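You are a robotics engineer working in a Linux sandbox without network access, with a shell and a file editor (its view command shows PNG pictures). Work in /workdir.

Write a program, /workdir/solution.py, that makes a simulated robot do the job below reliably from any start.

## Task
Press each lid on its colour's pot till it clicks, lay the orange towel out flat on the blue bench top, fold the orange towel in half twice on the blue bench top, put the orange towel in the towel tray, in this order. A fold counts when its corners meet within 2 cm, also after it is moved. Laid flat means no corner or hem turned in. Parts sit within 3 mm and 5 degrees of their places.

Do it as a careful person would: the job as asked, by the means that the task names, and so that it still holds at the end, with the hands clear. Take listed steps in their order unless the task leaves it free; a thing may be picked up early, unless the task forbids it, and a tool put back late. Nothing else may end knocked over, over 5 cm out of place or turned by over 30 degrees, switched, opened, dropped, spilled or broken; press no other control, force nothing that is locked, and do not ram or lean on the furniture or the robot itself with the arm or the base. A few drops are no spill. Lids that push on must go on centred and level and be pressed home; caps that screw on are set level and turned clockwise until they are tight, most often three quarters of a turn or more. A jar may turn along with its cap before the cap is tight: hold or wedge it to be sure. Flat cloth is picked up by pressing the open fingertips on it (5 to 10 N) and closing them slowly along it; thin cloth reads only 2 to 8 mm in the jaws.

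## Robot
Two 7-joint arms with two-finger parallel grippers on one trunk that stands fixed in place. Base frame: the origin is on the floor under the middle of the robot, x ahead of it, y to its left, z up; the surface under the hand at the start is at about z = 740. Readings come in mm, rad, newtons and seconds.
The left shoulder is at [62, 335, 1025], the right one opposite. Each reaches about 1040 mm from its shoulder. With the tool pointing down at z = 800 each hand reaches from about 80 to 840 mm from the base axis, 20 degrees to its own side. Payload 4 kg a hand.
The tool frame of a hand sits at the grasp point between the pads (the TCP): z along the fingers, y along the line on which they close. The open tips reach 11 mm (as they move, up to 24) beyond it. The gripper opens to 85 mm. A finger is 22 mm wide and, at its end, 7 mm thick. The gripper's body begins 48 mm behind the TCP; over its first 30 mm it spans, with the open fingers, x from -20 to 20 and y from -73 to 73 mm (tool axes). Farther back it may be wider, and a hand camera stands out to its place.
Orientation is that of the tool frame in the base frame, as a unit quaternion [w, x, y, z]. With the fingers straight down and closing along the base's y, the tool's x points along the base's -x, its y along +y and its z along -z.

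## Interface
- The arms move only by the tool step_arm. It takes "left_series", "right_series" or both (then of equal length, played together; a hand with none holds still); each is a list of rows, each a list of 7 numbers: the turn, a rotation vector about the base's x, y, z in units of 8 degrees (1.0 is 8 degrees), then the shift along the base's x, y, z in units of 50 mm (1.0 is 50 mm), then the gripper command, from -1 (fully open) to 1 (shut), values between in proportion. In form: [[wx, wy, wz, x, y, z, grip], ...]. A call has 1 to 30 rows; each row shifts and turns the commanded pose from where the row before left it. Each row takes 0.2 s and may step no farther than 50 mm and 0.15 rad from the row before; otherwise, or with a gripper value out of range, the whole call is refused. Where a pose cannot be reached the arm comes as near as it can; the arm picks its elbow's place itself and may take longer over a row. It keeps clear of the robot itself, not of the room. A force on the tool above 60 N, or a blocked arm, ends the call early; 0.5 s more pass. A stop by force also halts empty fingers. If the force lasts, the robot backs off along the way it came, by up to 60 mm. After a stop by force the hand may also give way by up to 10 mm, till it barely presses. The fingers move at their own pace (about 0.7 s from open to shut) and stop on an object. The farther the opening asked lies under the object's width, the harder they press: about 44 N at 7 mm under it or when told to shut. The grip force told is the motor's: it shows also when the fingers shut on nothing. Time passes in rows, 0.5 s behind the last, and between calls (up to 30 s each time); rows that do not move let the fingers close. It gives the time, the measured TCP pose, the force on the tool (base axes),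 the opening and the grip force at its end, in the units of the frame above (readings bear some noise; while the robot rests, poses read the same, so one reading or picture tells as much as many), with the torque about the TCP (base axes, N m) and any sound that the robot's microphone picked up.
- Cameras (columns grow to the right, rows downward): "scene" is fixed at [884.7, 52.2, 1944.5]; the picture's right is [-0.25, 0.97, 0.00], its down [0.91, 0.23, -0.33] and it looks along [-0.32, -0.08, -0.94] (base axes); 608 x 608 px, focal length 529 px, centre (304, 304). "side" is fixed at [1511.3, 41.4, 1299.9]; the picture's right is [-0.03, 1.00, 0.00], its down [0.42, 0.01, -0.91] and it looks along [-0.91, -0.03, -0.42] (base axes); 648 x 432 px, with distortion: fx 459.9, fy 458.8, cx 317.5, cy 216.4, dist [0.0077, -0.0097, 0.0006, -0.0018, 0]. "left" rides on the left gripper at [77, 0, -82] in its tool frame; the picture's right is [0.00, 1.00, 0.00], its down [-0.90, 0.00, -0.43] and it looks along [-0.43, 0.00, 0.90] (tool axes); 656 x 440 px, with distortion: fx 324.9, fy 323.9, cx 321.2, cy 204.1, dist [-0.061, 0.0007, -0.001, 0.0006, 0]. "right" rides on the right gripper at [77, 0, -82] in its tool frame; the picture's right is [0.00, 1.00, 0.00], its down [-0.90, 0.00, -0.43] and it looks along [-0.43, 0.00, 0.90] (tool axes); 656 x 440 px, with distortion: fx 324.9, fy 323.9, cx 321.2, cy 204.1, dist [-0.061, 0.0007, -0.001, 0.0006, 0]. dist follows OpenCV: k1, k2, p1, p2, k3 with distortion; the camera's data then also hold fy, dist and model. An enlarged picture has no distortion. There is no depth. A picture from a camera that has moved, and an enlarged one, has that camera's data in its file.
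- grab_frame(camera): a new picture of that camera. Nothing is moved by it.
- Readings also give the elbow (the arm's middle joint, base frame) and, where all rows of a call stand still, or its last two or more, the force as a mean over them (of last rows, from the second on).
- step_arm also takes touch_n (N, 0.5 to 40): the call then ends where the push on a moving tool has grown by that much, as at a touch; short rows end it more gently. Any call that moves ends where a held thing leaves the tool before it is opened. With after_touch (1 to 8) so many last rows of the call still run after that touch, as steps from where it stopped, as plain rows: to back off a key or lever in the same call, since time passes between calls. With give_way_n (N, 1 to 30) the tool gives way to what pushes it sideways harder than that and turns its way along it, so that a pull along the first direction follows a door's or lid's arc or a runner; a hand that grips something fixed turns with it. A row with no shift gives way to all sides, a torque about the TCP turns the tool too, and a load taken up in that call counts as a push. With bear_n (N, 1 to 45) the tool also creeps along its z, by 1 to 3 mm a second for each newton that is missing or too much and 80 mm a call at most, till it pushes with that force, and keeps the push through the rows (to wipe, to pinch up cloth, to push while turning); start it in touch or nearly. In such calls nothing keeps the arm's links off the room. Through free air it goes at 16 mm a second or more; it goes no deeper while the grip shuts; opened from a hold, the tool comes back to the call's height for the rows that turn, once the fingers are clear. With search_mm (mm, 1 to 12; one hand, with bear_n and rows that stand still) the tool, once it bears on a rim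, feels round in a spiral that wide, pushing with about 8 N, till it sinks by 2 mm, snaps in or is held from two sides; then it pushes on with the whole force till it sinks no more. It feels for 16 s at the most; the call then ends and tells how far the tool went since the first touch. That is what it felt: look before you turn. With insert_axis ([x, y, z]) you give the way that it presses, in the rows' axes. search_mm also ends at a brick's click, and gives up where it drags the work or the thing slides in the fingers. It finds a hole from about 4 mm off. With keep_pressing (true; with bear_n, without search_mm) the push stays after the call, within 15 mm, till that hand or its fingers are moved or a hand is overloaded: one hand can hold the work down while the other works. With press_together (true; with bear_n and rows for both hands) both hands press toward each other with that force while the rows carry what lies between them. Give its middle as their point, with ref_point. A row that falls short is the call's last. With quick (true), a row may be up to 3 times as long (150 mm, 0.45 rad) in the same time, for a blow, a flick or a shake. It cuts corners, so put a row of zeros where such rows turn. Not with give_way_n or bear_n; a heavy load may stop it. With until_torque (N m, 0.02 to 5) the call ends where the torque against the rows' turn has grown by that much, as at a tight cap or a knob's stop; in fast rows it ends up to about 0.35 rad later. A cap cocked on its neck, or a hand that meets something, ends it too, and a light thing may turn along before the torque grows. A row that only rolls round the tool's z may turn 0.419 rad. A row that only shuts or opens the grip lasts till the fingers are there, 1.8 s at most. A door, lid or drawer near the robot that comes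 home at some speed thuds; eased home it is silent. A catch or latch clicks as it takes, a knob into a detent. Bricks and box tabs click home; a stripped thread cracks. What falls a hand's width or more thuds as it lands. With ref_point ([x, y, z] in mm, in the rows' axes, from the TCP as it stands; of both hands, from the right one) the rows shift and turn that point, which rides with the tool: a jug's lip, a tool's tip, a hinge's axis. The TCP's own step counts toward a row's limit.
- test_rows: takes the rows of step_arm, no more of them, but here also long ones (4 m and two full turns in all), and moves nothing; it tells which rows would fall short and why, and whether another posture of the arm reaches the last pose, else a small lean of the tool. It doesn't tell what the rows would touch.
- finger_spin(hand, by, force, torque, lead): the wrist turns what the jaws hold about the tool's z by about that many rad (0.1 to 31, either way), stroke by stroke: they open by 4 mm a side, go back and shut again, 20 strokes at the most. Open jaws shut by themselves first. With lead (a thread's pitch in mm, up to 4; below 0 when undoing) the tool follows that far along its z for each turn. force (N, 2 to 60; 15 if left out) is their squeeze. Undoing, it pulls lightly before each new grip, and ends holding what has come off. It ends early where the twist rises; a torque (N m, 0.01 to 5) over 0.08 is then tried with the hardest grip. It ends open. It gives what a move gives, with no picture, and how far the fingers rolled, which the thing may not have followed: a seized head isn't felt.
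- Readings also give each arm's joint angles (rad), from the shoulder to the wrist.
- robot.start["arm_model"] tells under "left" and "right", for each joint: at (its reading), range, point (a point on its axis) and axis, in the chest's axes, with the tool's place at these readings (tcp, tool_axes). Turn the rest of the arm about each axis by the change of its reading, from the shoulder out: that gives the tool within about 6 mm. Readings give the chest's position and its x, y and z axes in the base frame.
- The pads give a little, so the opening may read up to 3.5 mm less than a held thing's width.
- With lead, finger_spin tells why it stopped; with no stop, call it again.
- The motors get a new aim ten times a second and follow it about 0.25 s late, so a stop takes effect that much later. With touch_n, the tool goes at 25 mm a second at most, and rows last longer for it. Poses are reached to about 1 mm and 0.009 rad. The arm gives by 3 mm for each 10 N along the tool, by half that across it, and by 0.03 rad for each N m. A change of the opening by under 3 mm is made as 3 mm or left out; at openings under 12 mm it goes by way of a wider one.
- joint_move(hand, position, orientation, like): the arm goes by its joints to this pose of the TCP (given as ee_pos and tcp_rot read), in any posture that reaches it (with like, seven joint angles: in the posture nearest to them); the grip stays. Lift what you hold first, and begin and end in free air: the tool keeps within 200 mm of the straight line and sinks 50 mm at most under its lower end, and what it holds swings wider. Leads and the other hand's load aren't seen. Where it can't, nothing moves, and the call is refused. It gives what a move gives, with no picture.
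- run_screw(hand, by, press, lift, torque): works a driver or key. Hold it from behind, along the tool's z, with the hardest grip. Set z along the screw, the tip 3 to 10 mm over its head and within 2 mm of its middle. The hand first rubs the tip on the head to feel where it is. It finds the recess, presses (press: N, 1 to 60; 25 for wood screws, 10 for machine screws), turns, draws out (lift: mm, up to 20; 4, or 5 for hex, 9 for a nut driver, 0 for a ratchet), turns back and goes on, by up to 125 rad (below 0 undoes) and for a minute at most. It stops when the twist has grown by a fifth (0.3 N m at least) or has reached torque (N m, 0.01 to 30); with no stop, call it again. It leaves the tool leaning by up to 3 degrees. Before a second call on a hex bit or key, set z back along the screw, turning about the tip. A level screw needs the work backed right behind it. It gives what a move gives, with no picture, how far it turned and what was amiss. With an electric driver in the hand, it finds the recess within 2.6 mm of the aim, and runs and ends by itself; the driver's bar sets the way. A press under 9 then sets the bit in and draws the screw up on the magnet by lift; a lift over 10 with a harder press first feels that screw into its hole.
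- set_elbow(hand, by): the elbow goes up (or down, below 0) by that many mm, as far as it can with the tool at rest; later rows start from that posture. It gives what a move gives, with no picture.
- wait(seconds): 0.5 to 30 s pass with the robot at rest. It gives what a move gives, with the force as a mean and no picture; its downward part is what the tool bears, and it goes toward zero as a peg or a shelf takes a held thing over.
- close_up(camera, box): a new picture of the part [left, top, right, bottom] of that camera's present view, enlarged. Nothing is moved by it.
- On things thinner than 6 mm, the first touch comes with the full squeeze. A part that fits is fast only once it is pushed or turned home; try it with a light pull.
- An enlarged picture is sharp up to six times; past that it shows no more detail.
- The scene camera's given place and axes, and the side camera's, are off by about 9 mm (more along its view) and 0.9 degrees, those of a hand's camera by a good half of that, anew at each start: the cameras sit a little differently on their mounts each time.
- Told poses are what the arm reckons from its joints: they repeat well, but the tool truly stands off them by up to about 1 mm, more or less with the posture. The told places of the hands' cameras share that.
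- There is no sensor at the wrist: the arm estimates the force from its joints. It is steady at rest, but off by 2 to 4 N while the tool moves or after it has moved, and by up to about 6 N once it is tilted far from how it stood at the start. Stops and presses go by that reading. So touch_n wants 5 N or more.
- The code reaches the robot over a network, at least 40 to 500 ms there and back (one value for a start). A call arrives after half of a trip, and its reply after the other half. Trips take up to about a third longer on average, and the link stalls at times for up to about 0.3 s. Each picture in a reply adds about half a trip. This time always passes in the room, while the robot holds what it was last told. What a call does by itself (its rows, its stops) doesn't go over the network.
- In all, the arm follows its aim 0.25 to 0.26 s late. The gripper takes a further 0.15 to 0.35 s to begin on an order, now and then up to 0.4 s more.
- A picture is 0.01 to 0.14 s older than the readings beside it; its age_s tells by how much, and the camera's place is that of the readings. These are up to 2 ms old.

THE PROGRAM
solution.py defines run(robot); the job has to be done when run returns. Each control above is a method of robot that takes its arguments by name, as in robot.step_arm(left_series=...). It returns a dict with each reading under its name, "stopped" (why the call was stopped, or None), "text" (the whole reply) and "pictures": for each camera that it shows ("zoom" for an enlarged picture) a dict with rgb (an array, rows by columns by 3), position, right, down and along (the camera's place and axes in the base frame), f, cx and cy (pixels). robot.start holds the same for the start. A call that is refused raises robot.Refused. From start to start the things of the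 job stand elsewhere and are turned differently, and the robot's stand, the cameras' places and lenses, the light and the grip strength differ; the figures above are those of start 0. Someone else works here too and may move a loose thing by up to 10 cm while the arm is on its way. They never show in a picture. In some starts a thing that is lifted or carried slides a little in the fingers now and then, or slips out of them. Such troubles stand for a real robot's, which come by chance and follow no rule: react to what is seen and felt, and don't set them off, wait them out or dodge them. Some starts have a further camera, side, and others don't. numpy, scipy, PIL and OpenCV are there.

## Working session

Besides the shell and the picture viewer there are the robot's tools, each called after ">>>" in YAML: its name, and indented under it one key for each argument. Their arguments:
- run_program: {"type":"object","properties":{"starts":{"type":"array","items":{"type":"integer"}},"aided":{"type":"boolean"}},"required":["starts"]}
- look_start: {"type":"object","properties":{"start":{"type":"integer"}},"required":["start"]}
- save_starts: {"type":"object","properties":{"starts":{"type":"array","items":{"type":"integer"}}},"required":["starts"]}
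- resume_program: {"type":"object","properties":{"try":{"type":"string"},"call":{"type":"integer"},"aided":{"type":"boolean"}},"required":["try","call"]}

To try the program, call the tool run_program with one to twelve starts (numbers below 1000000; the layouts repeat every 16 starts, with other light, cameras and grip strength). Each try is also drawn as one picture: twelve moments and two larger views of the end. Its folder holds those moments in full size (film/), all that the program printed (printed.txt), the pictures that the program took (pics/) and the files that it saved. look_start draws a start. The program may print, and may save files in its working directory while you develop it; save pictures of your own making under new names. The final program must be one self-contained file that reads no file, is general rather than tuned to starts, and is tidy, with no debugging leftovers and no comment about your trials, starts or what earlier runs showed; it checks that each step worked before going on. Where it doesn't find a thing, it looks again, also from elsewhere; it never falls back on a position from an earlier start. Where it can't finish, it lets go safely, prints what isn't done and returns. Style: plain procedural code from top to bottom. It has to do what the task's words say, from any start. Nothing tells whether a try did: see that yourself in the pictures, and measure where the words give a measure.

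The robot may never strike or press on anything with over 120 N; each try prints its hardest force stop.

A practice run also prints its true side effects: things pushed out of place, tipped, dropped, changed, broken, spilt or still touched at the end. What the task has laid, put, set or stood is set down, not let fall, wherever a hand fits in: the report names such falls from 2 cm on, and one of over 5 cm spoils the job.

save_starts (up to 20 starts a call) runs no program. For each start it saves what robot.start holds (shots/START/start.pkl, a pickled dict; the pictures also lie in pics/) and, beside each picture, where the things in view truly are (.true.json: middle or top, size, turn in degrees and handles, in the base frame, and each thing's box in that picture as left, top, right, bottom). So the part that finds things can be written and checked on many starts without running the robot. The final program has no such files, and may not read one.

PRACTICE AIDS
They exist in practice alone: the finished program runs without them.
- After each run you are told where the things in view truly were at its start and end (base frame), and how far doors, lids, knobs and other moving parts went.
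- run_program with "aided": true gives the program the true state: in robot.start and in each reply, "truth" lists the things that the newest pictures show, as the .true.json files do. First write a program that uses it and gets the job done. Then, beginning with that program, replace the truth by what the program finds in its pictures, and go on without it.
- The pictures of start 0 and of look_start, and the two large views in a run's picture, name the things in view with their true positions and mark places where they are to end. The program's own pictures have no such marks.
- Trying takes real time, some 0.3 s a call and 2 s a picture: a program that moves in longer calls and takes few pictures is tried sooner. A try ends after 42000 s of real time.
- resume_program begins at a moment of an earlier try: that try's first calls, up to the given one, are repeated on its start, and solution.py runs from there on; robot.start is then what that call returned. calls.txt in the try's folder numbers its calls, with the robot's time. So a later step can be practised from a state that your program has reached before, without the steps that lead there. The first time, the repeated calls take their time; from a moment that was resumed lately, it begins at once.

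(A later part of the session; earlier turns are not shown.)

```bash
cd /workdir; cat src/40_towelsight.py src/50_handling.py
```

```text
# ---------------------------------------------------------------- seeing the towel

TOWEL_LENGTH, TOWEL_WIDTH = 426.0, 294.0
PLAN_ORIGIN, PLAN_SHAPE = np.array([150, -650]), (900, 1350)


def disc_kernel(radius):
    return cv2.getStructuringElement(cv2.MORPH_ELLIPSE, (2 * radius + 1, 2 * radius + 1))


def plan_of(view, z=BENCH + 2):
    """The view redrawn from straight above at 1 mm a cell, rows along x and columns along y."""
    rows, columns = (size // 5 for size in PLAN_SHAPE)
    cells = np.stack(np.mgrid[:rows, :columns], -1) * 5 + 2 + PLAN_ORIGIN
    pixels = to_pixels(view, np.dstack([cells, np.full((rows, columns), z)])).reshape(rows, columns, 2)
    pixels = cv2.resize(pixels.astype(np.float32), PLAN_SHAPE[::-1])
    rgb = cv2.remap(view["rgb"], pixels, None, cv2.INTER_LINEAR)
    hsv = cv2.cvtColor(rgb, cv2.COLOR_RGB2HSV)
    orange = tinted(hsv, 19, 10, 0.45)
    if orange.any():
        hue, saturation = np.median(hsv[orange][:, :2], axis=0)
        orange = tinted(hsv, hue, 7, max(0.45, 0.68 * saturation))
    orange = cv2.morphologyEx(orange.astype(np.uint8), cv2.MORPH_OPEN, disc_kernel(2))
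    cloth = cv2.morphologyEx(orange, cv2.MORPH_CLOSE, disc_kernel(9))
    cloth = cv2.morphologyEx(cloth, cv2.MORPH_OPEN, disc_kernel(3))
    outline = max(outlines(cloth, 2500), key=cv2.contourArea, default=np.zeros((0, 2)))
    return {"rgb": rgb, "orange": orange > 0, "cloth": cloth > 0, "outline": outline[:, ::-1] + PLAN_ORIGIN * 1.0,
            "bench": tinted(hsv, 210, 45, 0.04) & (hsv[..., 2] > 0.25)}


def share(plan, layer, places):
    """The part of some places at which a layer of the plan is set."""
    rows, columns = np.round(np.reshape(places, (-1, 2)) - PLAN_ORIGIN).astype(int).T
    return plan[layer][rows.clip(0, PLAN_SHAPE[0] - 1), columns.clip(0, PLAN_SHAPE[1] - 1)].mean()


def patch(origin, first, first_steps, second, second_steps):
    return [origin + a * first + b * second for a in first_steps for b in second_steps]


def evenly_spaced(outline):
    closed = np.vstack([outline, outline[:1]])
    closed[1:-1] = (closed[:-2] + closed[1:-1] + closed[2:]) / 3
    run = np.append(0, np.cumsum(np.linalg.norm(np.diff(closed, axis=0), axis=1)))
    return np.column_stack([np.interp(np.arange(0, run[-1]), run, closed[:, axis]) for axis in (0, 1)])


def fit_line(points):
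    """A point on the line, its direction from the first point to the last, and the scatter about it."""
    middle = points.mean(0)
    along, across = np.linalg.svd(points - middle, full_matrices=False)[2]
    return middle, along * np.sign(along @ (points[-1] - points[0])), np.std(points @ across)


def stripe_mismatch(plan, start, hem, side):
    """Near 0 where the cloth is plain along that hem and then shows one stripe running with it."""
    profile = np.array([share(plan, "orange", patch(start, hem, range(7, 45, 2), side, [way])) for way in range(60)])
    stripe = 18 + np.argmin(profile[18:56])
    return profile[stripe] + 1 - profile[5:stripe - 10].mean()


def corners_of(plan):
    """The points that stick out of the towel's outline, those most like a corner of its own first.

    Each has its tip, the directions of its hem and side, and a flaw: under 1 for a corner that is square,
    has straight edges, lies clear on the bench and shows the first stripe along its hem.
    """
    if len(plan["outline"]) == 0:
        return []
    points = evenly_spaced(plan["outline"])
    before, after = np.roll(points, 28, 0), np.roll(points, -28, 0)
    bulge = np.linalg.norm(points - (before + after) / 2, axis=1)
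    corners = []
    for index in np.argsort(-bulge):
        if bulge[index] < 9:
            break
        nearby = np.take(bulge, range(index - 20, index + 21), mode="wrap")
        if bulge[index] < nearby.max() or not share(plan, "cloth", (before[index] + after[index]) / 2):
            continue
        (start, first, wobble), (end, second, waver) = (
            fit_line(np.take(points, index + way * np.arange(7, 52), 0, mode="wrap")) for way in (1, -1))
        skew = abs(np.degrees(np.arccos(np.clip(first @ second, -1, 1))) - 90)
        tip = points[index]
        if skew < 40:
            tip = start + first * np.linalg.solve(np.column_stack([first, -second]), end - start)[0]
        mismatch, hem, side = min(((stripe_mismatch(plan, tip, hem, side), hem, side)
                                   for hem, side in ((first, second), (second, first))), key=lambda fit: fit[0])
        around = patch(tip, hem, range(0, 41, 8), side, [-8]) + patch(tip, side, range(0, 41, 8), hem, [-8])
        flaws = [skew / 20, max(wobble, waver) / 2.2, length(tip - points[index]) / 9, mismatch / 0.5,
                 (1 - share(plan, "bench", around)) / 0.4]
        corners.append({"tip": tip if length(tip - points[index]) < 9 else points[index], "hem": hem, "side": side,
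                        "inward": unit(hem + side), "flaw": max(flaws)})
        corners[-1]['flaws'] = np.round(flaws, 2)  #dev
    return sorted(corners, key=lambda corner: corner["flaw"])


def hem_end(plan, corner):
    """Follows a hem from its corner along the outline; gives its other end, or None if too little of it is bare."""
    points = evenly_spaced(plan["outline"])
    start = np.argmin(np.linalg.norm(points - corner["tip"], axis=1))
    track = max((np.take(points, start + way * np.arange(350), 0, mode="wrap") for way in (1, -1)),
                key=lambda track: (track[40] - track[0]) @ corner["hem"])
    for end in range(60, 330):
        back = unit(track[end - 55] - track[end])
        if unit(track[end] - track[end + 12]) @ back < np.cos(np.radians(40)):
            break
    sense = np.sign(left_of(corner["hem"]) @ corner["side"])
    stretches = [(track[way], unit(track[way + 50] - track[way])) for way in range(20, end - 80, 20)]
    striped = [stripe_mismatch(plan, place, hem, sense * left_of(hem)) < 0.5 for place, hem in stretches]
    tip, side = track[end + 4], -sense * left_of(back)
    if not 215 < length(tip - corner["tip"]) < TOWEL_WIDTH + 14 or np.mean(striped) < 0.8:
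        return None
    return {"tip": tip, "hem": back, "side": side, "inward": unit(back + side), "flaw": 2.0}


def bare_hems(plan):
    """The hems that lie open to the hands, the best first, each as its clean corner and its other end."""
    corners = corners_of(plan)
    hems = []
    for corner in corners:
        end = hem_end(plan, corner) if corner["flaw"] < 1.2 else None
        if end:
            match = [other for other in corners if length(other["tip"] - end["tip"]) < 16 and other["flaw"] < 1]
            hems.append((corner, match[0] if match and match[0]["hem"] @ end["hem"] > 0.8 else end))
    return sorted(hems, key=lambda hem: 20 * (hem[0]["flaw"] + hem[1]["flaw"]) - length(hem[0]["tip"] - hem[1]["tip"]))


def flat_corners(plan):
    """The four corners in turn if the towel lies flat and open, else None."""
    corners = [corner["tip"] for corner in corners_of(plan) if corner["flaw"] < 1.2]
    note('flat?', [(np.round(c['tip']), c['flaws']) for c in corners_of(plan)])  #dev
    if len(corners) != 4:
        return None
    middle = np.mean(corners, 0)
    corners = np.array(sorted(corners, key=lambda tip: angle_of(tip - middle)))
    sides = np.sort(np.linalg.norm(corners - np.roll(corners, 1, 0), axis=1))
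    area = cv2.contourArea(plan["outline"].astype(np.float32)) / (TOWEL_LENGTH * TOWEL_WIDTH)
    note('sides', np.round(sides), 'area', round(area, 3))  #dev
    full_size = np.all(np.abs(sides - np.repeat([TOWEL_WIDTH, TOWEL_LENGTH], 2)) < 14)
    return corners if full_size and area > 0.95 else None


# ---------------------------------------------------------------- handling the towel

PINCH_OPENING = 40.0
PINCH_DEPTH = 25.0   # the jaws' middle goes that far in from a corner's tip


class Lost(Exception):
    """The towel is not in the fingers that should hold it."""


def thickness(hand):
    return float(reading(hand, "gripper_width"))


def has_cloth(hand):
    return aim[hand][6] == 0 and thickness(hand) >= 0.8


def tips_pose(place, height, yaw, opening, lean):
    """The pose that has its fingertips over a place, their lowest edge that high above the bench."""
    at = pose(place, BENCH + height + 11 * np.sin(np.radians(length(lean))), yaw, opening, lean)
    return shifted(at, -tool_axes(at)[:, 2] * tip_reach(opening))


def pinch_yaw(hand, place, inward):
    """A yaw that closes the fingers along `inward` and leaves the wrist room to turn."""
    middle = bearing(hand, place) + 180
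    turn = wrap(angle_of(inward) - 90 * SIDE[hand] - middle)
    return middle + (turn if abs(turn) <= 135 else wrap(turn + 180))


def level_pose(hand, place, height, yaw, opening):
    """A pose with both fingertips equally high, at that yaw or as near it as the reach allows."""
    outward = bearing(hand, place)
    askew = wrap(yaw - outward, 180)
    for swivel in (0, 15, 30, 45, 60, 75, 90):
        eased = np.sign(askew) * min(swivel, abs(askew))
        for lean in sorted(range(-24, 25 + swivel // 3, 2), key=abs):
            at = tips_pose(place, height, yaw - eased, opening, lean * heading(outward + askew - eased))
            if within_reach(hand, at) and within_reach(hand, shifted(at, [0, 0, 40])):
                return at
    raise Lost


def pinch(grips, pile=6.0):
    """Presses the open fingertips on cloth at most `pile` high, closes them slowly and tells if they hold it.

    `grips` gives each hand's place, and the direction in which the cloth leads away from its fingers.
    """
    low = {hand: level_pose(hand, place, -2, pinch_yaw(hand, place, inward), PINCH_OPENING)
           for hand, (place, inward) in grips.items()}
    if not all(travel(hand, shifted(at, [0, 0, pile + 30]), height=at[2] + 90) for hand, at in low.items()):
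        return False
    move({hand: shifted(at, [0, 0, pile + 6]) for hand, at in low.items()}, step=15)
    move(low, step=5, touch_n=6)
    openings = [*np.arange(PINCH_OPENING - 4, 11, -4), 0]
    # Rows that also shift a little do not wait for the fingers, which then close evenly.
    closing = [{hand: shifted(aim[hand], [0.05 * row], opening) for hand in grips}
               for row, opening in enumerate(openings, 1)]
    move({"rows": 2}, *closing, {"rows": 2}, bear_n=9)
    for hand, (place, inward) in grips.items():
        state["twist"][hand] = angle_of(inward) - aim[hand][5]
        note('pinched', hand, np.round(place), 'w', thickness(hand), 'g', reading(hand, 'grasp_force'), 'lean', round(length(aim[hand][3:5])))  #dev
    if all(thickness(hand) > 1.7 for hand in grips):
        return True
    let_go(grips)
    return False


def room_at(place):
    """How far a place on the bench is from the pot rack, the tray and the near edge."""
    gaps = [place[0] - state["near"] + 12]
    for centre, along, half_sizes in (state["rack"], state["tray"]):
        beyond = np.abs([(place - centre) @ along, (place - centre) @ left_of(along)]) - half_sizes
        gaps.append(length(np.maximum(beyond, 0)) + min(beyond.max(), 0))
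    return min(gaps)


def fingers_fit(place, closing):
    reach = PINCH_OPENING / 2 + 18
    return all(room_at(point) > 3 for point in patch(place, closing, (-reach, 0, reach), left_of(closing), (-13, 13)))


def corner_grip(corner):
    """Where and along which direction the fingers have room to pinch up a corner, or None."""
    for depth in PINCH_DEPTH + np.array([0, 12, 25]):
        for turn in (0, 30, -30, 60, -60):
            place, closing = corner["tip"] + depth * corner["inward"], heading(angle_of(corner["inward"]) + turn)
            if fingers_fit(place, closing):
                return place, closing
    return None


def take_corner(hand, corner):
    """Looks closely at a point of the towel's outline and pinches it up; tells whether that worked."""
    for _ in range(4):
        turn = wrap(pinch_yaw(hand, corner["tip"], corner["inward"]) - bearing(hand, corner["tip"]) - 180)
        plan = plan_of(look(hand, corner["tip"] + 10 * corner["inward"], BENCH, 250, np.clip(turn, -90, 90)))
        close = [seen for seen in corners_of(plan) if length(seen["tip"] - corner["tip"]) < 45]
        note('examine', hand, np.round(corner['tip']), [(np.round(c['tip']), c['flaws']) for c in close])  #dev
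        if close and close[0]["flaw"] < 1:
            corner = close[0]
        elif close:
            corner = dict(corner, tip=nearest([seen["tip"] for seen in close], corner["tip"], 45))
        grip = corner_grip(corner)
        if grip is None or not share(plan, "cloth", grip[0]):
            return False
        if pinch({hand: grip}, 12.0 if corner["flaw"] < 1 else 30.0):
            return True
    return False


def let_go(hands, opening=55.0):
    set_opening(hands, opening)
    move({hand: leant_out(hand, shifted(aim[hand], [0, 0, np.clip(870 - aim[hand][2], 0, 70)])) for hand in hands},
         step=20)


def holding(hand, place, height, inward):
    """The pose that holds the pinched cloth over a place, leading away from the fingers along `inward`."""
    outward = bearing(hand, place)
    yaw = outward + 180 + np.clip(wrap(angle_of(inward) - state["twist"][hand] - outward - 180), -140, 140)
    if height < 30:
        return level_pose(hand, place, height, yaw, 0)
    for lean in sorted(range(-30, 72, 2), key=abs):
        at = tips_pose(place, height, yaw, 0, lean * heading(outward))
        if within_reach(hand, at):
            break
    return at


def both_holding(middle, height, span, line=90.0, splay=0.0):
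    """Both hands either side of a place, `line` pointing from the right one to the left one.

    The cloth leads from each hand toward the other, turned to the left of that line by `splay`.
    """
    return {hand: holding(hand, middle + SIDE[hand] * heading(line) * span / 2, height,
                          -SIDE[hand] * heading(line - SIDE[hand] * splay)) for hand in HANDS}


def carry(*legs, step=40.0):
    """Moves hands that hold the towel, and makes sure that they still do."""
    arrived = move(*legs, step=step)
    if not arrived or not all(has_cloth(hand) for hand in HANDS if any(hand in leg for leg in legs)):
        raise Lost


def fingertips(hand):
    return aim[hand][:3] + tool_axes(aim[hand])[:, 2] * tip_reach(aim[hand][6])


def laying_path(free_end, direction, hanging):
    """Places and heights for a hold that lets cloth touch down trailing and lays it out along a direction."""
    stations = [(-70, hanging + 30), (0, hanging - 20), (hanging / 2 + 15, hanging / 2 - 10),
                (hanging - 40, 28), (hanging - 3, 12), (hanging, 4)]
    return [(free_end + way * direction, height) for way, height in stations]


def hoist(to, height, span, line, splay):
    """Lifts the towel with both hands to over a place, turning their line the short way; gives that line."""
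    middle = (fingertips("left") + fingertips("right")) / 2 - [0, 0, BENCH - 25]
    start = angle_of(fingertips("left") - fingertips("right"))
    turn = wrap(line - start, 180)
    carry({hand: leant_out(hand, shifted(aim[hand], [0, 0, 25])) for hand in HANDS}, step=10)
    carry(*[both_holding(middle[:2] + part * (to - middle[:2]), middle[2] + part * (height - middle[2]), span,
                         start + part * turn, splay) for part in (0.25, 0.5, 0.75, 1)], step=30)
    return start + turn


def tauten(middle, height, most):
    """Draws the hands apart till the cloth between them pulls; gives a span that keeps it nearly taut."""
    taut = not move(both_holding(middle, height, most), step=2.5, touch_n=8)
    span = length(fingertips("left") - fingertips("right")) - 9 * taut
    note('taut', taut, round(span), reading('left', 'ft_force'), reading('right', 'ft_force'))  #dev
    carry(both_holding(middle, height, span))
    return span


def zone_place(depth, aside=0.0):
    """A place on the free strip of bench between the pots and the tray, that far in from the near edge."""
    return np.array([state["near"] + depth, state["middle"] + aside])


def park_if_near(hand):
    if length(aim[hand][:3] - rest_pose(hand)[:3]) > 30:
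        park(hand)


def put_down():
    """Lowers whatever the hands still hold onto the free strip of bench and lets go of it."""
    holders = [hand for hand in HANDS if has_cloth(hand)]
    if len(holders) == 2:
        move(both_holding(zone_place(330), 330, 200))
    for hand in HANDS:
        if hand not in holders[:1]:
            let_go([hand])
            park(hand)
    for hand in holders[:1]:
        inward = (0, -SIDE[hand])
        move({hand: holding(hand, zone_place(400), 420, inward)},
             {hand: holding(hand, zone_place(110), 40, inward), "step": 30})
        let_go([hand])


def overview(distance=520.0):
    """A plan of the whole towel, wherever it lies."""
    for depth, aside in ((230, 0), (230, 200), (230, -200), (430, 0), (230, 400), (230, -400)):
        place = zone_place(depth, aside)
        for _ in range(3):
            eye = "left" if place[1] > -120 else "right"
            park_if_near(OTHER[eye])
            target = place + [0, SIDE[eye] * distance / 10]
            plan = plan_of(look(eye, target, BENCH, distance, -SIDE[eye] * 90 - bearing(eye, target)))
            if len(plan["outline"]) == 0:
                break
            seen = (plan["outline"].min(0) + plan["outline"].max(0)) / 2
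            if abs(seen[1] - place[1]) < 35 and abs(seen[0] - place[0]) < 120:
                break
            place = seen
        if len(plan["outline"]):
            return plan
    raise Trouble("the towel was not found")
```

```bash
cd /workdir; cat src/60_spread.py src/90_run.py dev/common.py
```

```text
# ---------------------------------------------------------------- laying it out flat

HEM_SPAN = TOWEL_WIDTH - 64   # between two holds on the corners of a hem
HEM_DROP = TOWEL_LENGTH - 30  # how far the towel hangs down from them


def take_hold(plan):
    """Pinches the towel at its best corner, or at whatever sticks out; gives the hand."""
    for corner in [corner for corner in corners_of(plan) if corner_grip(corner)][:4]:
        hand = "left" if corner["inward"][1] < 0 else "right"
        park_if_near(OTHER[hand])
        if take_corner(hand, corner):
            return hand
    raise Lost


def take_lowest_corner(hand):
    """Hangs the towel from a hand, trails its lowest corner out on the bench, and pinches it with the other."""
    other, side = OTHER[hand], SIDE[hand]
    rise = leant_out(hand, shifted(aim[hand], [0, 0, max(0.0, 930 - aim[hand][2])]))
    park_if_near(other)
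    carry({hand: rise}, {hand: holding(hand, zone_place(210, -side * 140), 530, (0, -side))}, {"rows": 3})
    carry({hand: holding(hand, zone_place(210, side * 120), 270, (0, -side))},
          {hand: holding(hand, zone_place(210, side * 225), 150, (0, -side))}, step=30)
    expected = zone_place(210, -side * 60)
    plan = plan_of(look(other, expected, BENCH, 400, side * 90 - bearing(other, expected)))
    trailing = [corner for corner in corners_of(plan)
                if length(corner["tip"] - fingertips(hand)[:2]) > 215 and side * corner["inward"][1] > -0.2]
    note('trailing', [(np.round(c['tip']), c['flaws']) for c in trailing])  #dev
    trailing.sort(key=lambda corner: 40 * np.clip(corner["flaw"], 1, 2) + side * corner["tip"][1])
    return any(take_corner(other, corner) for corner in trailing[:2])


def lay_as_triangle(keeper):
    """Lays the towel down from two opposite ends and lets go of one; the corners between them point away."""
    free, side = OTHER[keeper], SIDE[keeper]
    span = np.clip(length(fingertips("left") - fingertips("right")) - 10, 215, 320)
    carry(both_holding(zone_place(240), 280, span), both_holding(zone_place(260), 390, span))
    span = tauten(zone_place(260), 390, 390)
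    carry(both_holding(zone_place(420), 340, span), {"rows": 2}, step=25)
    side_view()  #dev
    aside = next((side * way for way in range(-20, 90, 10)
                  if room_at(zone_place(95, side * (way - span / 2))) > 60), side * 90)
    carry(both_holding(zone_place(330), 215, span), both_holding(zone_place(135, aside), 72, span),
          both_holding(zone_place(95, aside), 68, span), step=26)
    carry({free: holding(free, zone_place(95, aside - side * (span / 2 - 15)), 30, (0, side))}, step=20)
    let_go([free])


def take_other_end_of_hem(keeper):
    """Looks for the corner whose hem runs to the hand that holds the triangle, and pinches it with the other."""
    free, held = OTHER[keeper], fingertips(keeper)[:2]
    expected = held + [215, -SIDE[keeper] * 110]
    corners = corners_of(plan_of(look(free, expected, BENCH, 400)))
    note('peaks', keeper, np.round(held), [(np.round(c['tip']), round(float(c['flaw']), 1), round(c['hem'] @ unit(held - c['tip']), 2), round(length(held - c['tip']))) for c in corners])  #dev
    for corner in corners:
        to_keeper = held - corner["tip"]
        if corner["flaw"] < 1.3 and corner["hem"] @ unit(to_keeper) > 0.9 and 215 < length(to_keeper) < TOWEL_WIDTH:
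            return take_corner(free, corner)
    return False


def take_hem_by_triangle(plan):
    """Gets hold of both ends of a hem of the crumpled towel, or else leaves it lying more open."""
    keeper = take_hold(plan)
    if not any(take_lowest_corner(keeper) for _ in range(2)):
        raise Lost
    lay_as_triangle(keeper)
    if take_other_end_of_hem(keeper):
        return True
    park(OTHER[keeper])
    place = fingertips(keeper)[:2]
    while room_at(place) < 60:
        place = place + 10 * unit(zone_place(150) - place)
    inward = (0, -SIDE[keeper])
    carry({keeper: holding(keeper, place, 68, inward)}, {keeper: holding(keeper, place, 30, inward)}, step=20)
    let_go([keeper])
    return False


def take_bare_hem(clean, other):
    first = "left" if other["tip"][1] > clean["tip"][1] else "right"
    park_if_near(OTHER[first])
    if not take_corner(first, other):
        raise Lost
    carry({first: shifted(aim[first], [*(20 * other["inward"] + 10 * other["hem"]), 14])}, step=12)
    if not take_corner(OTHER[first], clean):
        raise Lost


def lay_from_hem():
    """Lays the towel down toward the robot, till the held hem is past the bench's edge and can fall open there."""
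    span = np.clip(length(fingertips("left") - fingertips("right")), 205, HEM_SPAN - 10)
    hoist(zone_place(230), HEM_DROP + 45, span, 90, 0)
    span = tauten(zone_place(230), HEM_DROP + 45, HEM_SPAN)
    path = laying_path(zone_place(HEM_DROP - 24), heading(180), HEM_DROP)
    carry(both_holding(*path[0], span), {"rows": 3}, step=25)
    side_view()  #dev
    carry(*[both_holding(place, height + 4, span) for place, height in path[1:-1]], step=24)
    let_go(HANDS)


def draw_in(outline):
    """Presses the shut fingertips on the towel's far end and slides it till all of it is on the bench."""
    starts = {}
    for hand in HANDS:
        corner = outline[np.argmax(outline @ [1, SIDE[hand]])]
        starts[hand] = corner - [34, SIDE[hand] * 34]
    goals = {hand: zone_place(TOWEL_LENGTH, SIDE[hand] * (starts["left"] - starts["right"])[1] / 2) for hand in HANDS}

    def pressing(part, height):
        return {hand: level_pose(hand, starts[hand] + part * (goals[hand] - starts[hand]), height, 180, 0)
                for hand in HANDS}

    if all(travel(hand, shifted(at, [0, 0, 40])) for hand, at in pressing(0, 0).items()):
        move(pressing(0, 12), step=15)
        move(pressing(0, -2), step=5, touch_n=6)
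        move({"rows": 2}, *[pressing(part, 0) for part in np.linspace(0.1, 1, 10)], step=12, bear_n=7)
    move({hand: leant_out(hand, shifted(aim[hand], [0, 0, 50])) for hand in HANDS}, step=15)


def hangs_over_edge(outline):
    """Whether the towel lies open across the bench's near edge."""
    at_edge = outline[outline[:, 0] < state["near"] + 12]
    far_end = outline[outline[:, 0] > outline[:, 0].max() - 70]
    return len(at_edge) > 0 and np.ptp(at_edge[:, 1]) > 200 and np.ptp(far_end[:, 1]) > 260


def spread_towel():
    """Gives the corners of the towel once it lies flat."""
    lost = False
    for _ in range(state.get("rounds", 12)):
        plan = overview()
        corners = flat_corners(plan)
        if corners is not None:
            return corners
        hems = [] if lost else [hem for hem in bare_hems(plan) if all(corner_grip(end) for end in hem)]
        lost = False
        note('ACTION', 'draw' if hangs_over_edge(plan['outline']) else 'triangle' if not hems else ('hem', [(np.round(c['tip']), round(float(c['flaw']), 1)) for c in hems[0]]))  #dev
        try:
            if hangs_over_edge(plan["outline"]):
                draw_in(plan["outline"])
            elif hems:
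                take_bare_hem(*hems[0])
                lay_from_hem()
            elif take_hem_by_triangle(plan):
                lay_from_hem()
        except Lost:
            note('LOST')  #dev
            lost = True
            put_down()
    raise Trouble("the towel was not laid out flat")


def run(robot):
    robot = Trace(robot); globals()['note'] = robot.note  #dev
    take_over(robot)
    survey()
    cap_pots()
def side_view():
    state["robot"].grab_frame(camera="side")
def truth(name):
    for t in state['reply'].get('truth',[]):
        if t['name']==name: return t
def own(): return np.array(truth('orange towel')['own_corners'])
def dev_zone():
    import os,json,glob
    n=int(os.getcwd().split('start')[-1]); state['n']=n; T={}
    for f in sorted(glob.glob(f'/workdir/shots/{n%16}/pics/*.true.json')):
        d=json.load(open(f)); T.update({t['name']:t for t in (d if isinstance(d,list) else d['things'])})
    b=T['blue bench top']['top']; t=T['tray']; a=np.radians(t['yaw'])
    edge=t['top'][1]-120*abs(np.sin(a))-150*abs(np.cos(a))
    state['near']=b[0]-350; state['middle']=(edge+b[1]-270)/2; state['T']=T; state['rack']=(np.array([state['near']+190,b[1]-300]),heading(0),np.array([152,30])); state['tray']=(np.array(t['top'][:2]),heading(t['yaw']+90),np.array([150,120])); state['twist']={}
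def dev_start(robot,resume=False):
    import pickle
    robot = Trace(robot); globals()['note'] = robot.note
    if resume:
        state.update(robot=robot,reply=robot.start,told='')
        for h in HANDS:
            aim[h]=pose((0,0),0,bearing(h,reading(h,'ee_pos'))+180,0 if thickness(h)<12 else thickness(h)); adopt_measured_pose(h)
    else: take_over(robot)
    dev_zone(); M=pickle.load(open('/workdir/dev/mounts.pkl','rb'))
    if state['n'] in M: mount.update(M[state['n']])
    else: survey()
def tr(tag):
    t=truth('orange towel'); note('TR',tag,np.round(own()).astype(int).tolist(),'top',t['top_z'],'open',t['lies_open'])
def report(tag):
    o=own(); t=truth('orange towel'); d=lambda i,j:round(length(o[i]-o[j]))
    note('REPORT',tag,'hems',d(0,1),d(3,2),'sides',d(0,3),d(1,2),'diag',d(0,2),d(1,3),'top',t['top_z'],'open',t['lies_open'],np.round(o).astype(int).tolist())
def tipat(hand,place,h,way,opening=0):
    return level_pose(hand,np.array(place,float),h,pinch_yaw(hand,place,way),opening)
def plough(hand,a,b,h,step=10,**kw):
    a=np.array(a,float); b=np.array(b,float); way=unit(b-a)
    travel(hand,tipat(hand,a,30,way),height=830); move({hand:tipat(hand,a,h,way)},step=10)
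    note('down',reading(hand,'ft_force'))
    move({hand:tipat(hand,b,h,way)},step=step,**kw); note('end',reading(hand,'ft_force')); tr('ploughed')
    move({hand:shifted(aim[hand],[0,0,40])},step=20)
def pinch2(low,opening,bear=9,pile=14,rate=4):
    if not move({h:shifted(at,[0,0,pile+6],opening) for h,at in low.items()},step=20): note('no way')
    move(low,step=5,touch_n=6)
    ops=[*np.arange(opening-rate,11,-rate),0]
    closing=[{h:shifted(aim[h],[0.05*r],o) for h in low} for r,o in enumerate(ops,1)]
    move({'rows':2},*closing,{'rows':2},bear_n=bear)
    note('pinch2',opening,bear,[(h,thickness(h),float(reading(h,'grasp_force'))) for h in low]); tr('pinched')
def box(plan):
    (cx,cy),(a,b),ang=cv2.minAreaRect(plan['outline'].astype(np.float32))
    if a<b: a,b,ang=b,a,ang+90
    note('box',round(cx),round(cy),round(a),round(b),round(ang))
    return np.array([cx,cy]),heading(ang),heading(ang+90)
def pair(mid,h,span,line,leans,opening=0):
    out={}
    for hand,lean in zip(HANDS,leans):
        o=SIDE[hand]*heading(line); b=bearing(hand,mid)+180
        out[hand]=tips_pose(mid+o*span/2,h,b+wrap(angle_of(o)+180-b),opening,-lean*o)
    return out
def pics():
    for h in HANDS: state['robot'].grab_frame(camera=h)
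    side_view()
def soft_path(end,d,hanging,run=90):
    """end: where the hold ends up"""
    st=[(-run-30,hanging+14),(-run*.45,hanging-8),(25,hanging-34),(hanging/2+25,hanging/2-12),(hanging-35,28),(hanging-3,12),(hanging,5)]
    return [(end+(w-hanging)*d,h) for w,h in st]
def rel(tag,mid,line):
    o=own(); a=heading(line); note('REL',tag,[(round((p[:2]-mid)@a),round((p[:2]-mid)@-left_of(a)),round(p[2]-740)) for p in o])
def pair_pose(middle, height, span, line, opening=0, level=False, room=240):
    places = {hand: middle + SIDE[hand] * heading(line) * span / 2 for hand in HANDS}
    for apart in range(0, 40, 2):
        poses = {}
        for hand, place in places.items():
            way = heading(bearing(hand, place))
            if level: way = heading(line) * np.sign(way @ heading(line))
            for extra in range(0, 64, 2):
                poses[hand] = tips_pose(place, height, line + state["turn"], opening, extra * way - SIDE[hand] * apart * state.get("share",{}).get(hand,1) * heading(line))
                if within_reach(hand, poses[hand]): break
        wrists = [at[:3] - HAND_LENGTH * tool_axes(at)[:, 2] for at in poses.values()]
        if length(wrists[0] - wrists[1]) > room: break
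    return poses
def go_pinch(mid,span,line,opening,bear,pile=12,rate=4):
    low=pair_pose(mid,-2,span,line,opening,True)
    note({h:np.round(a).tolist() for h,a in low.items()})
    for h,at in low.items(): travel(h,shifted(at,[0,0,pile+30]),height=at[2]+90)
    pinch2(low,opening,bear,pile,rate)
def lift_turn(mid,span,line,to,line2,height):
    move(pair_pose(mid,20,span,line),step=10); move(pair_pose(mid,height,span,line),step=22)
    rel('hanging',mid,line)
    move(*[pair_pose(mid+p*(to-mid),height,span,line+p*(line2-line)) for p in(.25,.5,.75,1)],{'rows':3},step=25)
def release(opening=24):
    set_opening(HANDS,opening); move({h:shifted(aim[h],-60*tool_axes(aim[h])[:,2]) for h in HANDS},step=15)
```

```bash
cd /workdir; for f in dev/exp5.py dev/exp6.py dev/exp8.py dev/exp9.py dev/exp4.py dev/exp3.py dev/tracer.py dev/viz.py dev/tri.py dev/pinches.py dev/brief.py dev/show.py dev/ov.py dev/layouts.py; do echo "#### $f"; cat $f; done; ls runs
```

```text
#### dev/exp5.py
def run(robot):
    dev_start(robot,True); tr('start'); o=own()[:,:2]
    l,r=(o[0]+o[3])/2,(o[1]+o[2])/2; mid=(l+r)/2; line=angle_of(l-r); span=length(l-r)-40; state['turn']=0
    go_pinch(mid,span,line,40,9)
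    hanging=213-20; d=heading(220); path=soft_path(zone_place(200)+106*d,d,hanging,60)
    lift_turn(mid,span,line,path[0][0],130,hanging+25); rel('start',path[0][0],130); side_view()
    move(*[pair_pose(p,h,span,130) for p,h in path[1:]],step=20); rel('laid',path[-1][0],130)
    release(); report('fold1'); rel('free',path[-1][0],130); box(overview())
#### dev/exp6.py
def run(robot):
    dev_start(robot,True); tr('start'); o=own()[:,:2]
    hem=(o[2]+o[3])/2; a=unit(o[3]-o[2]); d=left_of(a)  # toward the crease
    line=angle_of(-d); span=215-40; mid=hem+d*107; state['turn']=180; opening=40; state['share']={'left':0}
    go_pinch(mid,span,line,opening,9,8,6); state['robot'].grab_frame(camera='left')
    if not 4.2<thickness('left')<8: return
    hanging=147-opening/2; d=heading(line+90); path=soft_path(zone_place(200)+73*d,d,hanging,50)
    move(pair_pose(mid,20,span,line),step=10); move(pair_pose(mid,hanging+20,span,line),step=22); rel('hanging',mid,line)
    move(pair_pose(*path[0],span,line),{'rows':3},step=25); rel('start',path[0][0],line); pics(); note(thickness('left'),thickness('right'))
    move(*[pair_pose(p,h,span,line) for p,h in path[1:]],step=20); rel('laid',path[-1][0],line)
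    release(); report('fold2'); rel('free',path[-1][0],line); box(overview(400))
#### dev/exp8.py
def run(robot):
    dev_start(robot,True); tr('start')
    l,r=fingertips('left')[:2],fingertips('right')[:2]; mid=(l+r)/2; line=angle_of(l-r); span=length(l-r); state['turn']=180; opening=40; state['share']={'left':0}
    hanging=147-opening/2; d=heading(line+90); path=soft_path(zone_place(200)+73*d,d,hanging,50)
    move(pair_pose(mid,20,span,line),step=10); move(pair_pose(mid,hanging+20,span,line),step=22); rel('hanging',mid,line)
    move(pair_pose(*path[0],span,line),{'rows':3},step=25); rel('start',path[0][0],line); pics(); note(thickness('left'),thickness('right'))
    move(*[pair_pose(p,h,span,line) for p,h in path[1:]],step=20); rel('laid',path[-1][0],line)
    release(); report('fold2'); rel('free',path[-1][0],line); box(overview(400))
#### dev/exp9.py
def run(robot):
    dev_start(robot,True); tr('start'); line=38; d=heading(line+90); centre=np.array([527,35.]); span=175
    state['turn']=180; state['share']={'left':0}; opening=44; inside=28
    mid=centre+d*(76-inside+opening/2); low=pair_pose(mid,-2,span,line,opening,True)
    for h,at in low.items(): travel(h,shifted(at,[0,0,60]),height=at[2]+90)
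    state['robot'].grab_frame(camera='left')
    move({h:shifted(at,[0,0,14]) for h,at in low.items()},step=15); move(low,step=5,touch_n=6)
    ops=[*np.arange(opening-6,11,-6),0]
    move({'rows':2},*[{h:shifted(aim[h],-d*(opening-max(o,6))/2,o) for h in HANDS} for o in ops],{'rows':2},bear_n=9)
    note([(thickness(h),reading(h,'grasp_force')) for h in HANDS]); mid=mid-d*19; rel('pinched',mid,line); state['robot'].grab_frame(camera='left')
    move(pair_pose(mid,20,span,line),step=10); move(pair_pose(mid,190,span,line),step=22); rel('hanging',mid,line); pics()
    c,al,_=state['tray']; line2=wrap(angle_of(al),180)+6; d=heading(line2-90); state['share']={}
    to=c-140*d
    note(move(*[pair_pose(mid+p*(to-mid),190,span,line+p*(line2-line)) for p in(.25,.5,.75,1)],step=30), {h:np.round(aim[h]) for h in HANDS})
    move(pair_pose(to,142,span,line2),{'rows':2},step=20); rel('start',to,line2); side_view()
    move(*[pair_pose(c+w*d,h,span,line2) for w,h in((-100,100),(-60,60),(-20,32))],step=15); side_view()
    move(pair_pose(c+58*d,16,span,line2),step=15); rel('laid',c,line2)
    release(); report('tray'); rel('free',c,line2); park('right'); box(plan_of(look('left',c,BENCH,350)))
#### dev/exp4.py
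def run(robot):
    dev_start(robot,True); tr('start')
    l,r=fingertips('left')[:2],fingertips('right')[:2]; mid=(l+r)/2; line=angle_of(l-r); span=length(l-r); leans=(18,18); opening=56
    for h in('right','left'):
        set_opening([h],40); move({h:pair(mid,22,span,line,leans,40)[h]},step=12); state['robot'].grab_frame(camera=h)
        move({h:pair(mid,22,span,line,leans,0)[h]},{'rows':2}); note('regrip',h,thickness(h),reading(h,'grasp_force')); state['robot'].grab_frame(camera=h)
    hanging=213-opening/2-22; d=heading(line-90); path=soft_path(zone_place(330),d,hanging)
    move(pair(mid,hanging+45,span,line,leans),{'rows':3},step=20); rel('hanging',mid,line); pics()
    move(pair(*path[0],span,line,leans),{'rows':3},step=25); rel('start',path[0][0],line)
    move(*[pair(p,h,span,line,leans) for p,h in path[1:]],step=20); rel('laid',path[-1][0],line)
    set_opening(HANDS,24); move({h:shifted(aim[h],[0,0,80]) for h in HANDS},step=15); report('fold2'); rel('free',path[-1][0],line); side_view(); box(overview())
#### dev/exp3.py
def report(tag):
    state['reply']=state['robot'].grab_frame(camera='side')|{k:v for k,v in state['reply'].items() if k not in('truth','pictures')}
    o=own(); t=truth('orange towel'); d=lambda i,j:round(length(o[i,:2]-o[j,:2]))
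    note('REPORT',tag,'hems',d(0,1),d(3,2),'sides',d(0,3),d(1,2),'diag',d(0,2),d(1,3),'top',t['top_z'],'open',t['lies_open'],np.round(o).astype(int).tolist())
def fold_pair(centre,along,crease,depth,direction,final_centre):
    across=left_of(along)
    grips={h:(centre+SIDE[h]*along*(crease/2-18),across) for h in HANDS}
    if not any(pinch(grips,10) for _ in range(3)): raise Lost
    hanging=depth-PINCH_OPENING/2
    path=laying_path(final_centre-direction*depth/2,direction,hanging); span=crease-36-3
    line=hoist(centre,hanging+45,span,angle_of(direction)+90,90)
    carry(both_holding(*path[0],span,line,90),{'rows':3},step=20)
    side_view()
    carry(*[both_holding(p,h,span,line,90) for p,h in path[1:]],step=20)
    report('laid')
    let_go(HANDS)
def fold_single(hand,centre,across,depth,direction,final_centre):
    park_if_near(OTHER[hand])
    if not any(pinch({hand:(centre,across)},12) for _ in range(3)): raise Lost
    hanging=depth-PINCH_OPENING/2
    path=laying_path(final_centre-direction*depth/2,direction,hanging)
    carry({hand:holding(hand,centre,hanging+40,across)},{'rows':2},step=20)
    carry({hand:holding(hand,path[0][0],hanging+35,across)},{'rows':3},step=25)
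    side_view()
    carry(*[{hand:holding(hand,p,h,across)} for p,h in path],step=22)
    let_go([hand])
def box(plan):
    (cx,cy),(a,b),ang=cv2.minAreaRect(plan['outline'].astype(np.float32))
    if a<b: a,b,ang=b,a,ang+90
    note('box',round(cx),round(cy),round(a),round(b),round(ang))
    return np.array([cx,cy]),heading(ang),heading(ang+90)
def folds(c,variant):
    centre=c.mean(0); e=[c[1]-c[0]+c[2]-c[3],c[2]-c[1]+c[3]-c[0]]; e.sort(key=length); short,long_=unit(e[0]),unit(e[1])
    short*=np.sign(short[1]); long_*=np.sign(long_[0])
    if variant==0:
        fold_pair(centre,short,294,213,heading(0),zone_place(190))
        report('fold1'); centre,lo,sh=box(overview()); sh*=np.sign(sh[0])
        fold_pair(centre,-sh,213,147,heading(90),zone_place(190))
    else:
        fold_pair(centre,-long_,426,147,heading(90),zone_place(245))
        report('fold1'); centre,lo,sh=box(overview()); lo*=np.sign(lo[0])
        fold_single('left',centre,lo,213,heading(0),zone_place(190))
    report('fold2'); box(overview())
def run(robot):
    dev_start(robot); state['rounds']=5
    try: c=spread_towel()
    except Trouble: return
    report('flat')
    try: folds(c,{0:0,1:1,2:0,3:1,4:0,5:1,6:0,8:1,10:0,12:1,13:0,15:1}[state['n']])
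    except Lost: note('LOST fold')
#### dev/tracer.py
"""Development wrapper: writes each call, its reply and the truth to trace.txt; keeps pictures with their state."""
import numpy as np, time, pickle, sys, builtins, cv2
class Trace:
    def __init__(s,robot):
        s.r=robot; s.start=robot.start; s.Refused=robot.Refused; s.f=open('trace.txt','w',buffering=1); s.n=0; s.t0=time.time(); s.state=robot.start
    def note(s,*a): s.f.write('## '+' '.join(map(str,a))+'\n')
    def __getattr__(s,name):
        def call(**kw):
            try: r=getattr(s.r,name)(**kw)
            except s.Refused as e:
                s.f.write(f'REFUSED {name} {e}\n'); raise
            s.n+=1
            opts={k:(len(v) if k.endswith('series') else v) for k,v in kw.items() if k not in('like','orientation')}
            fr=sys._getframe(1); who=[]
            while fr and fr.f_code.co_name!='run' and len(who)<4: who.append(fr.f_code.co_name); fr=fr.f_back
            line=f"{s.n} {name[:4]} {'<'.join(w for w in who if w not in('move','<genexpr>'))} {' '.join(f'{k[:5]}={v}' for k,v in opts.items())}"
            if 'time' in r:
                s.state=r
                line+=f" t={r['time']} real={time.time()-s.t0:.0f}"
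                for h in('left','right'):
                    if h+'_series' in kw or kw.get('hand')==h: line+=f"\n     {h[0]} {r[h+'_ee_pos']} F={r[h+'_ft_force']} w={r[h+'_gripper_width']} g={r[h+'_grasp_force']} q={np.round(r[h+'_joint angles'],1).tolist()}"
                ex=[l for l in r['text'].split('\n') if not l.startswith(('time','left_','right_','chest')) and 'joints allow' not in l and not l.startswith('stops so far')]
                if ex: line+='\n     !! '+' | '.join(ex)
                for t in r.get('truth',[]):
                    if t['name']=='orange towel':
                        x=f"\n     towel {np.round(t['own_corners']).astype(int).tolist()} open={t['lies_open']} top={t['top_z']}"
                        if x!=getattr(s,'__dict__').get('lt'): line+=x; s.lt=x
                    elif 'lid' in t['name']:
                        x=(t['centre'],t['tilt'])
                        if x!=s.__dict__.get(t['name']): line+=f"\n     {t['name']} {x}"; s.__dict__[t['name']]=x
            elif name=='test_rows': line+=' '+r['text']
            for c,p in r['pictures'].items():
                q={k:v for k,v in p.items() if k!='rgb'}; q['jpg']=cv2.imencode('.png',p['rgb'])[1]
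                pickle.dump(dict(mount=dict(sys._getframe(1).f_globals.get('mount',{})),cam=q,camera=kw.get('camera'),who=who,truth=r.get('truth'),state={k:v for k,v in s.state.items() if k not in('pictures','text')}),open(f'shot_{s.n:03d}.pkl','wb'))
            s.f.write(line+'\n')
            return r
        return call
def load(f):
    d=pickle.load(open(f,'rb')); d['cam']['rgb']=cv2.imdecode(d['cam'].pop('jpg'),1); return d
#### dev/viz.py
import sys,glob,json,os; sys.path.insert(0,'/workdir'); sys.path.insert(0,'/workdir/dev')
import numpy as np, cv2, importlib, pickle
import solution as s
from tracer import load
from scipy.spatial.transform import Rotation
def mkview(p,rgb,tool=np.eye(3),m=np.zeros(6)):
    sm=cv2.GaussianBlur(rgb,(0,0),.8).astype(np.float32)/255
    return dict(rgb=sm,hsv=cv2.cvtColor(sm,cv2.COLOR_RGB2HSV),tool=tool,place=np.array(p['position'])+tool@m[:3],axes=Rotation.from_rotvec(tool@m[3:]).as_matrix()@np.column_stack([p['right'],p['down'],p['along']]),
      lens=np.array([[p['f'],0,p['cx']],[0,p.get('fy',p['f']),p['cy']],[0,0,1]],float),distortion=np.array(p.get('dist',np.zeros(5)),float))
def shot(f):
    d=load(f); h=d['camera']; m=np.zeros(6); tool=np.eye(3)
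    if h in s.HANDS:
        tool=Rotation.from_quat(np.roll(d['state'][h+'_tcp_rot'],-1)).as_matrix(); m=d.get('mount',{}).get(h,m)
    v=mkview(d['cam'],d['cam']['rgb'],tool,m); v['hand']=h; v['truth']={t['name']:t for t in d.get('truth') or []}; v['who']=d['who']; v['name']=f.split('/')[-2][4:].replace('start','s')+':'+f[-7:-4]
    return v
def draw(v,size=600,plan=None,centre=None,span=None):
    plan=plan or s.plan_of(v); im=np.ascontiguousarray((plan['rgb'][...,::-1]*255).astype(np.uint8))
    P=lambda p:(int(round(p[1]-s.PLAN_ORIGIN[1])),int(round(p[0]-s.PLAN_ORIGIN[0])))
    for p in plan['outline']: im[P(p)[::-1]]=(255,0,0)
    for c in s.corners_of(plan):
        col=(0,255,0) if c['flaw']<1 else (0,0,255)
        cv2.line(im,P(c['tip']),P(c['tip']+45*c['hem']),col,2); cv2.line(im,P(c['tip']),P(c['tip']+45*c['side']),col,1)
        cv2.putText(im,f"{c['flaw']:.1f}/{np.argmax(c['flaws'])}",P(c['tip']-c['inward']*22+[0,-22]),0,.5,(0,0,0),2)
    t=v.get('truth',{}).get('orange towel')
    if t:
        for i,c in enumerate(t['own_corners']): cv2.circle(im,P(c),4,(255,0,255),-1 if c[2]<752 else 1)
    if centre is None:
        a=v['axes'][:,2]; centre=(v['place']+a*(742-v['place'][2])/a[2])[:2]
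    span=span or min(700,(v['place'][2]-740)*1.6)
    k=size/span; c=P(centre); im=cv2.warpAffine(im,np.array([[k,0,size/2-k*c[0]],[0,k,size/2-k*c[1]]]),(size,size))
    cv2.putText(im,v.get('name',''),(4,16),0,.5,(0,255,255),2)
    return im
def grid(ims,cols,out='/workdir/v/a.png'):
    ims=list(ims)
    while len(ims)%cols: ims.append(ims[0]*0)
    cv2.imwrite(out,np.vstack([np.hstack(ims[i:i+cols]) for i in range(0,len(ims),cols)]))
#### dev/tri.py
import sys,glob,re,numpy as np
for run in sorted(glob.glob('/workdir/runs/'+sys.argv[1])):
    print('==',run[14:]); tw=None; t=0; ex=''
    for l in open(run+'/trace.txt'):
        m=re.search(r' t=([\d.]+)',l)
        if m: t=float(m[1])
        if l.startswith('     towel'): tw=np.array(eval(l[11:l.index('open')]))
        if l.startswith('## examine'):
            f=re.findall(r'\]\), array\(\[([^\]]*)\]',l); ex=max(map(float,f[0].split(','))) if f else None
        if l.startswith('## ACTION'): print(' ',int(t),re.sub(r'array|\s+','',l[10:])[:70])
        if l.startswith('## pinched'):
            p=np.array(re.search(r'\[([^\]]*)\]',l)[1].split(),float); d=np.linalg.norm(tw[:,:2]-p,axis=1) if tw is not None else [0]
            print('       ',int(t),l.split()[2][0],'corner',np.argmin(d),int(min(d)),'flaw',ex,l[l.index(' w '):].strip())
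        if l.startswith(('## LOST','## taut')): print('       ',l[3:20].strip())
        if l.startswith('## peaks'): print('       ',re.sub(r'array\(\[[^\]]*\]\),|np.float64|\s+','',l[3:])[:150])
#### dev/pinches.py
"""pinches.py RUNGLOB: one line per pinch: touch height, closing height, forces, result"""
import sys,glob,re,ast
for run in sorted(glob.glob('/workdir/runs/'+sys.argv[1])):
    L=open(run+'/trace.txt').read().split('\n'); flaw=''; hist=[]
    for i,l in enumerate(L):
        if l.startswith('## examine'):
            m=re.search(r'array\(\[([^\]]*)\]\)\)',l); flaw=round(max(map(float,m.group(1).split(','))),1) if m else '-'
        if re.match(r'\d+ step pinch',l) and ('touch' in l or 'bear' in l):
            m=re.match(r'\s+(\w) (\[.*?\]) F=(\[.*?\]) w=(\S+) g=(\S+)',L[i+1]); t=float(re.search(r' t=(\S+)',l).group(1))
            hist.append((l.split()[0],m.group(1),ast.literal_eval(m.group(2)),ast.literal_eval(m.group(3)),m.group(4),m.group(5),t,l.split()[2].split('<')[-2:]))
        if l.startswith('## pinched') and hist:
            a,b=hist[0],hist[-1]; hist=[]
            print(run[-2:].strip('t'),b[0],b[1],'flaw',flaw,'z',a[2][2],b[2][2],'Fz',a[3][2],b[3][2],'dt %.1f'%(b[6]-a[6]),'w',b[4],'g',b[5],l.split()[-1])
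#### dev/brief.py
"""brief.py RUN [width] [from] [to]: notes and odd events of a trace"""
import sys,glob,re
W=int(sys.argv[2]) if len(sys.argv)>2 else 130
a=int(sys.argv[3]) if len(sys.argv)>3 else 0; b=int(sys.argv[4]) if len(sys.argv)>4 else 10**6
for run in sorted(glob.glob('/workdir/runs/'+sys.argv[1])):
    print('==',run[14:]); n=0; head=''
    for l in open(run+'/trace.txt'):
        l=l.rstrip()
        if re.match(r'\d+ ',l): n=int(l.split()[0]); head=l.split()[2]
        if not a<=n<=b: continue
        if l.startswith('##') and not l.startswith(('## calib','## flat?','## examine','## trailing')) or l.startswith('REF'): print(n,re.sub(r'array|np.float64|\s+(?=\s)|\.(?=[,\] ])','',l[3:])[:W])
        elif '!!' in l and 'stops so far' not in l and 'changed by as much' not in l and 'pushes with' not in l: print(n,head[:34],l.strip()[3:W])
#### dev/show.py
"""show.py RUN a-b,c cols size: plans (or raw pictures for fixed cameras) of shots"""
import sys; sys.path.insert(0,'/workdir/dev')
from viz import *
cols=int(sys.argv[2]); size=int(sys.argv[3]); ims=[]
for item in sys.argv[1].split(' '):
    run,sel=item.split(':'); raw=sel.endswith('r'); sel=sel.rstrip('r')
    for f in sorted(glob.glob(f'/workdir/runs/{run}/shot_*.pkl')):
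        n=int(f[-7:-4])
        if any(int(p.split('-')[0])<=n<=int(p.split('-')[-1]) for p in sel.split(',')):
            v=shot(f)
            if v['hand'] in s.HANDS and not raw: ims.append(draw(v,size))
            else:
                im=(v['rgb'][...,::-1]*255).astype(np.uint8)
                if v['hand']=='side' and im.shape[1]==648: im=im[:,108:540]
                k=size/max(im.shape[:2]); im=cv2.resize(im,None,fx=k,fy=k,interpolation=cv2.INTER_AREA)
                im=cv2.copyMakeBorder(im,0,size-im.shape[0],0,size-im.shape[1],0); cv2.putText(im,v['name'],(4,16),0,.5,(0,255,255),2); ims.append(im)
grid(ims,cols); print(len(ims))
#### dev/ov.py
"""ov.py RUNGLOB cols size [least area]: overview plans, cropped round the towel"""
import sys; sys.path.insert(0,'/workdir/dev')
from viz import *
ims=[]; least=float(sys.argv[4]) if len(sys.argv)>4 else 0; size=int(sys.argv[3])
for pat in sys.argv[1].split():
  fs=sorted(glob.glob(f'/workdir/runs/{pat}/shot_*.pkl'))
  for i,f in enumerate(fs):
    d=pickle.load(open(f,'rb'))
    if 'overview' not in d['who']: continue
    if i+1<len(fs) and 'overview' in pickle.load(open(fs[i+1],'rb'))['who'] and 0<int(fs[i+1][-7:-4])-int(f[-7:-4])<5: continue
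    v=shot(f); p=s.plan_of(v)
    if len(p['outline'])==0: continue
    a=cv2.contourArea(p['outline'].astype(np.float32))/426/294
    if a<least: continue
    im=draw(v,size,p,(p['outline'].min(0)+p['outline'].max(0))/2,520); cv2.putText(im,f'{a:.2f}',(4,34),0,.5,(0,255,255),2); ims.append(im)
grid(ims,int(sys.argv[2])); print(len(ims))
#### dev/layouts.py
import json,glob,numpy as np,cv2
ims=[]
for n in range(16):
    T={}
    for f in sorted(glob.glob(f'/workdir/shots/{n}/pics/*.true.json')):
        T.update({t['name']:t for t in json.load(open(f))['things']})
    b=T['blue bench top']['top']; t=T['tray']; near=b[0]-350
    print(n,'near',near,'by',b[1],'tray',t['top'][:2],t['yaw']+90,'towel',T['orange towel']['centre'][:2], 'rdist',round(np.hypot(t['top'][0]-62,t['top'][1]+335)))
    im=np.full((280,380,3),255,np.uint8); P=lambda x,y:(int(190-y/4),int(275-x/4))
    cv2.rectangle(im,P(near,b[1]-690),P(near+700,b[1]+690),(200,150,100),1)
    cv2.rectangle(im,P(near+38,b[1]-330),P(near+342,b[1]-270),(0,100,150),-1)
    a=np.radians(t['yaw']); u=np.array([np.cos(a),np.sin(a)]); v=np.array([-u[1],u[0]])
    cv2.polylines(im,[np.array([P(*(np.array(t['top'][:2])+i*120*u+j*150*v)) for i,j in((1,1),(1,-1),(-1,-1),(-1,1))])],True,0,2)
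    for s in(1,-1): cv2.circle(im,P(62,335*s),5,0,-1); cv2.circle(im,P(62,335*s),178,(180,180,180),1)
    cv2.circle(im,P(*T['orange towel']['centre'][:2]),25,(0,120,255),-1); cv2.putText(im,str(n),(5,20),0,.6,0,2); ims.append(im)
cv2.imwrite('v/a.png',np.vstack([np.hstack(ims[i:i+4]) for i in range(0,16,4)]))
003_start0
004_start0
005_start0
005_start10
005_start5
006_start0
006_start1
006_start10
006_start12
006_start13
006_start14
006_start2
006_start4
006_start5
006_start6
006_start7
006_start9
007_start0
007_start1
007_start10
007_start13
007_start15
007_start2
007_start3
007_start4
007_start7
007_start8
008_start0
008_start1
008_start10
008_start12
008_start13
008_start15
008_start2
008_start3
008_start4
008_start5
008_start6
008_start8
009_start0
009_start1
009_start15
009_start2
009_start4
009_start8
010_start0
010_start1
010_start2
010_start3
010_start4
010_start5
010_start6
010_start8
011_start0
011_start1
011_start2
011_start3
011_start4
011_start5
011_start6
011_start8
012_start0
012_start1
012_start2
012_start3
012_start4
012_start5
012_start6
012_start8
013_start1
014_start3
015_start1
016_start1
017_start1
018_start1
019_start1
020_start1
021_start1
022_start1
023_start1
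024_start1
025_start1
026_start1
027_start1
```

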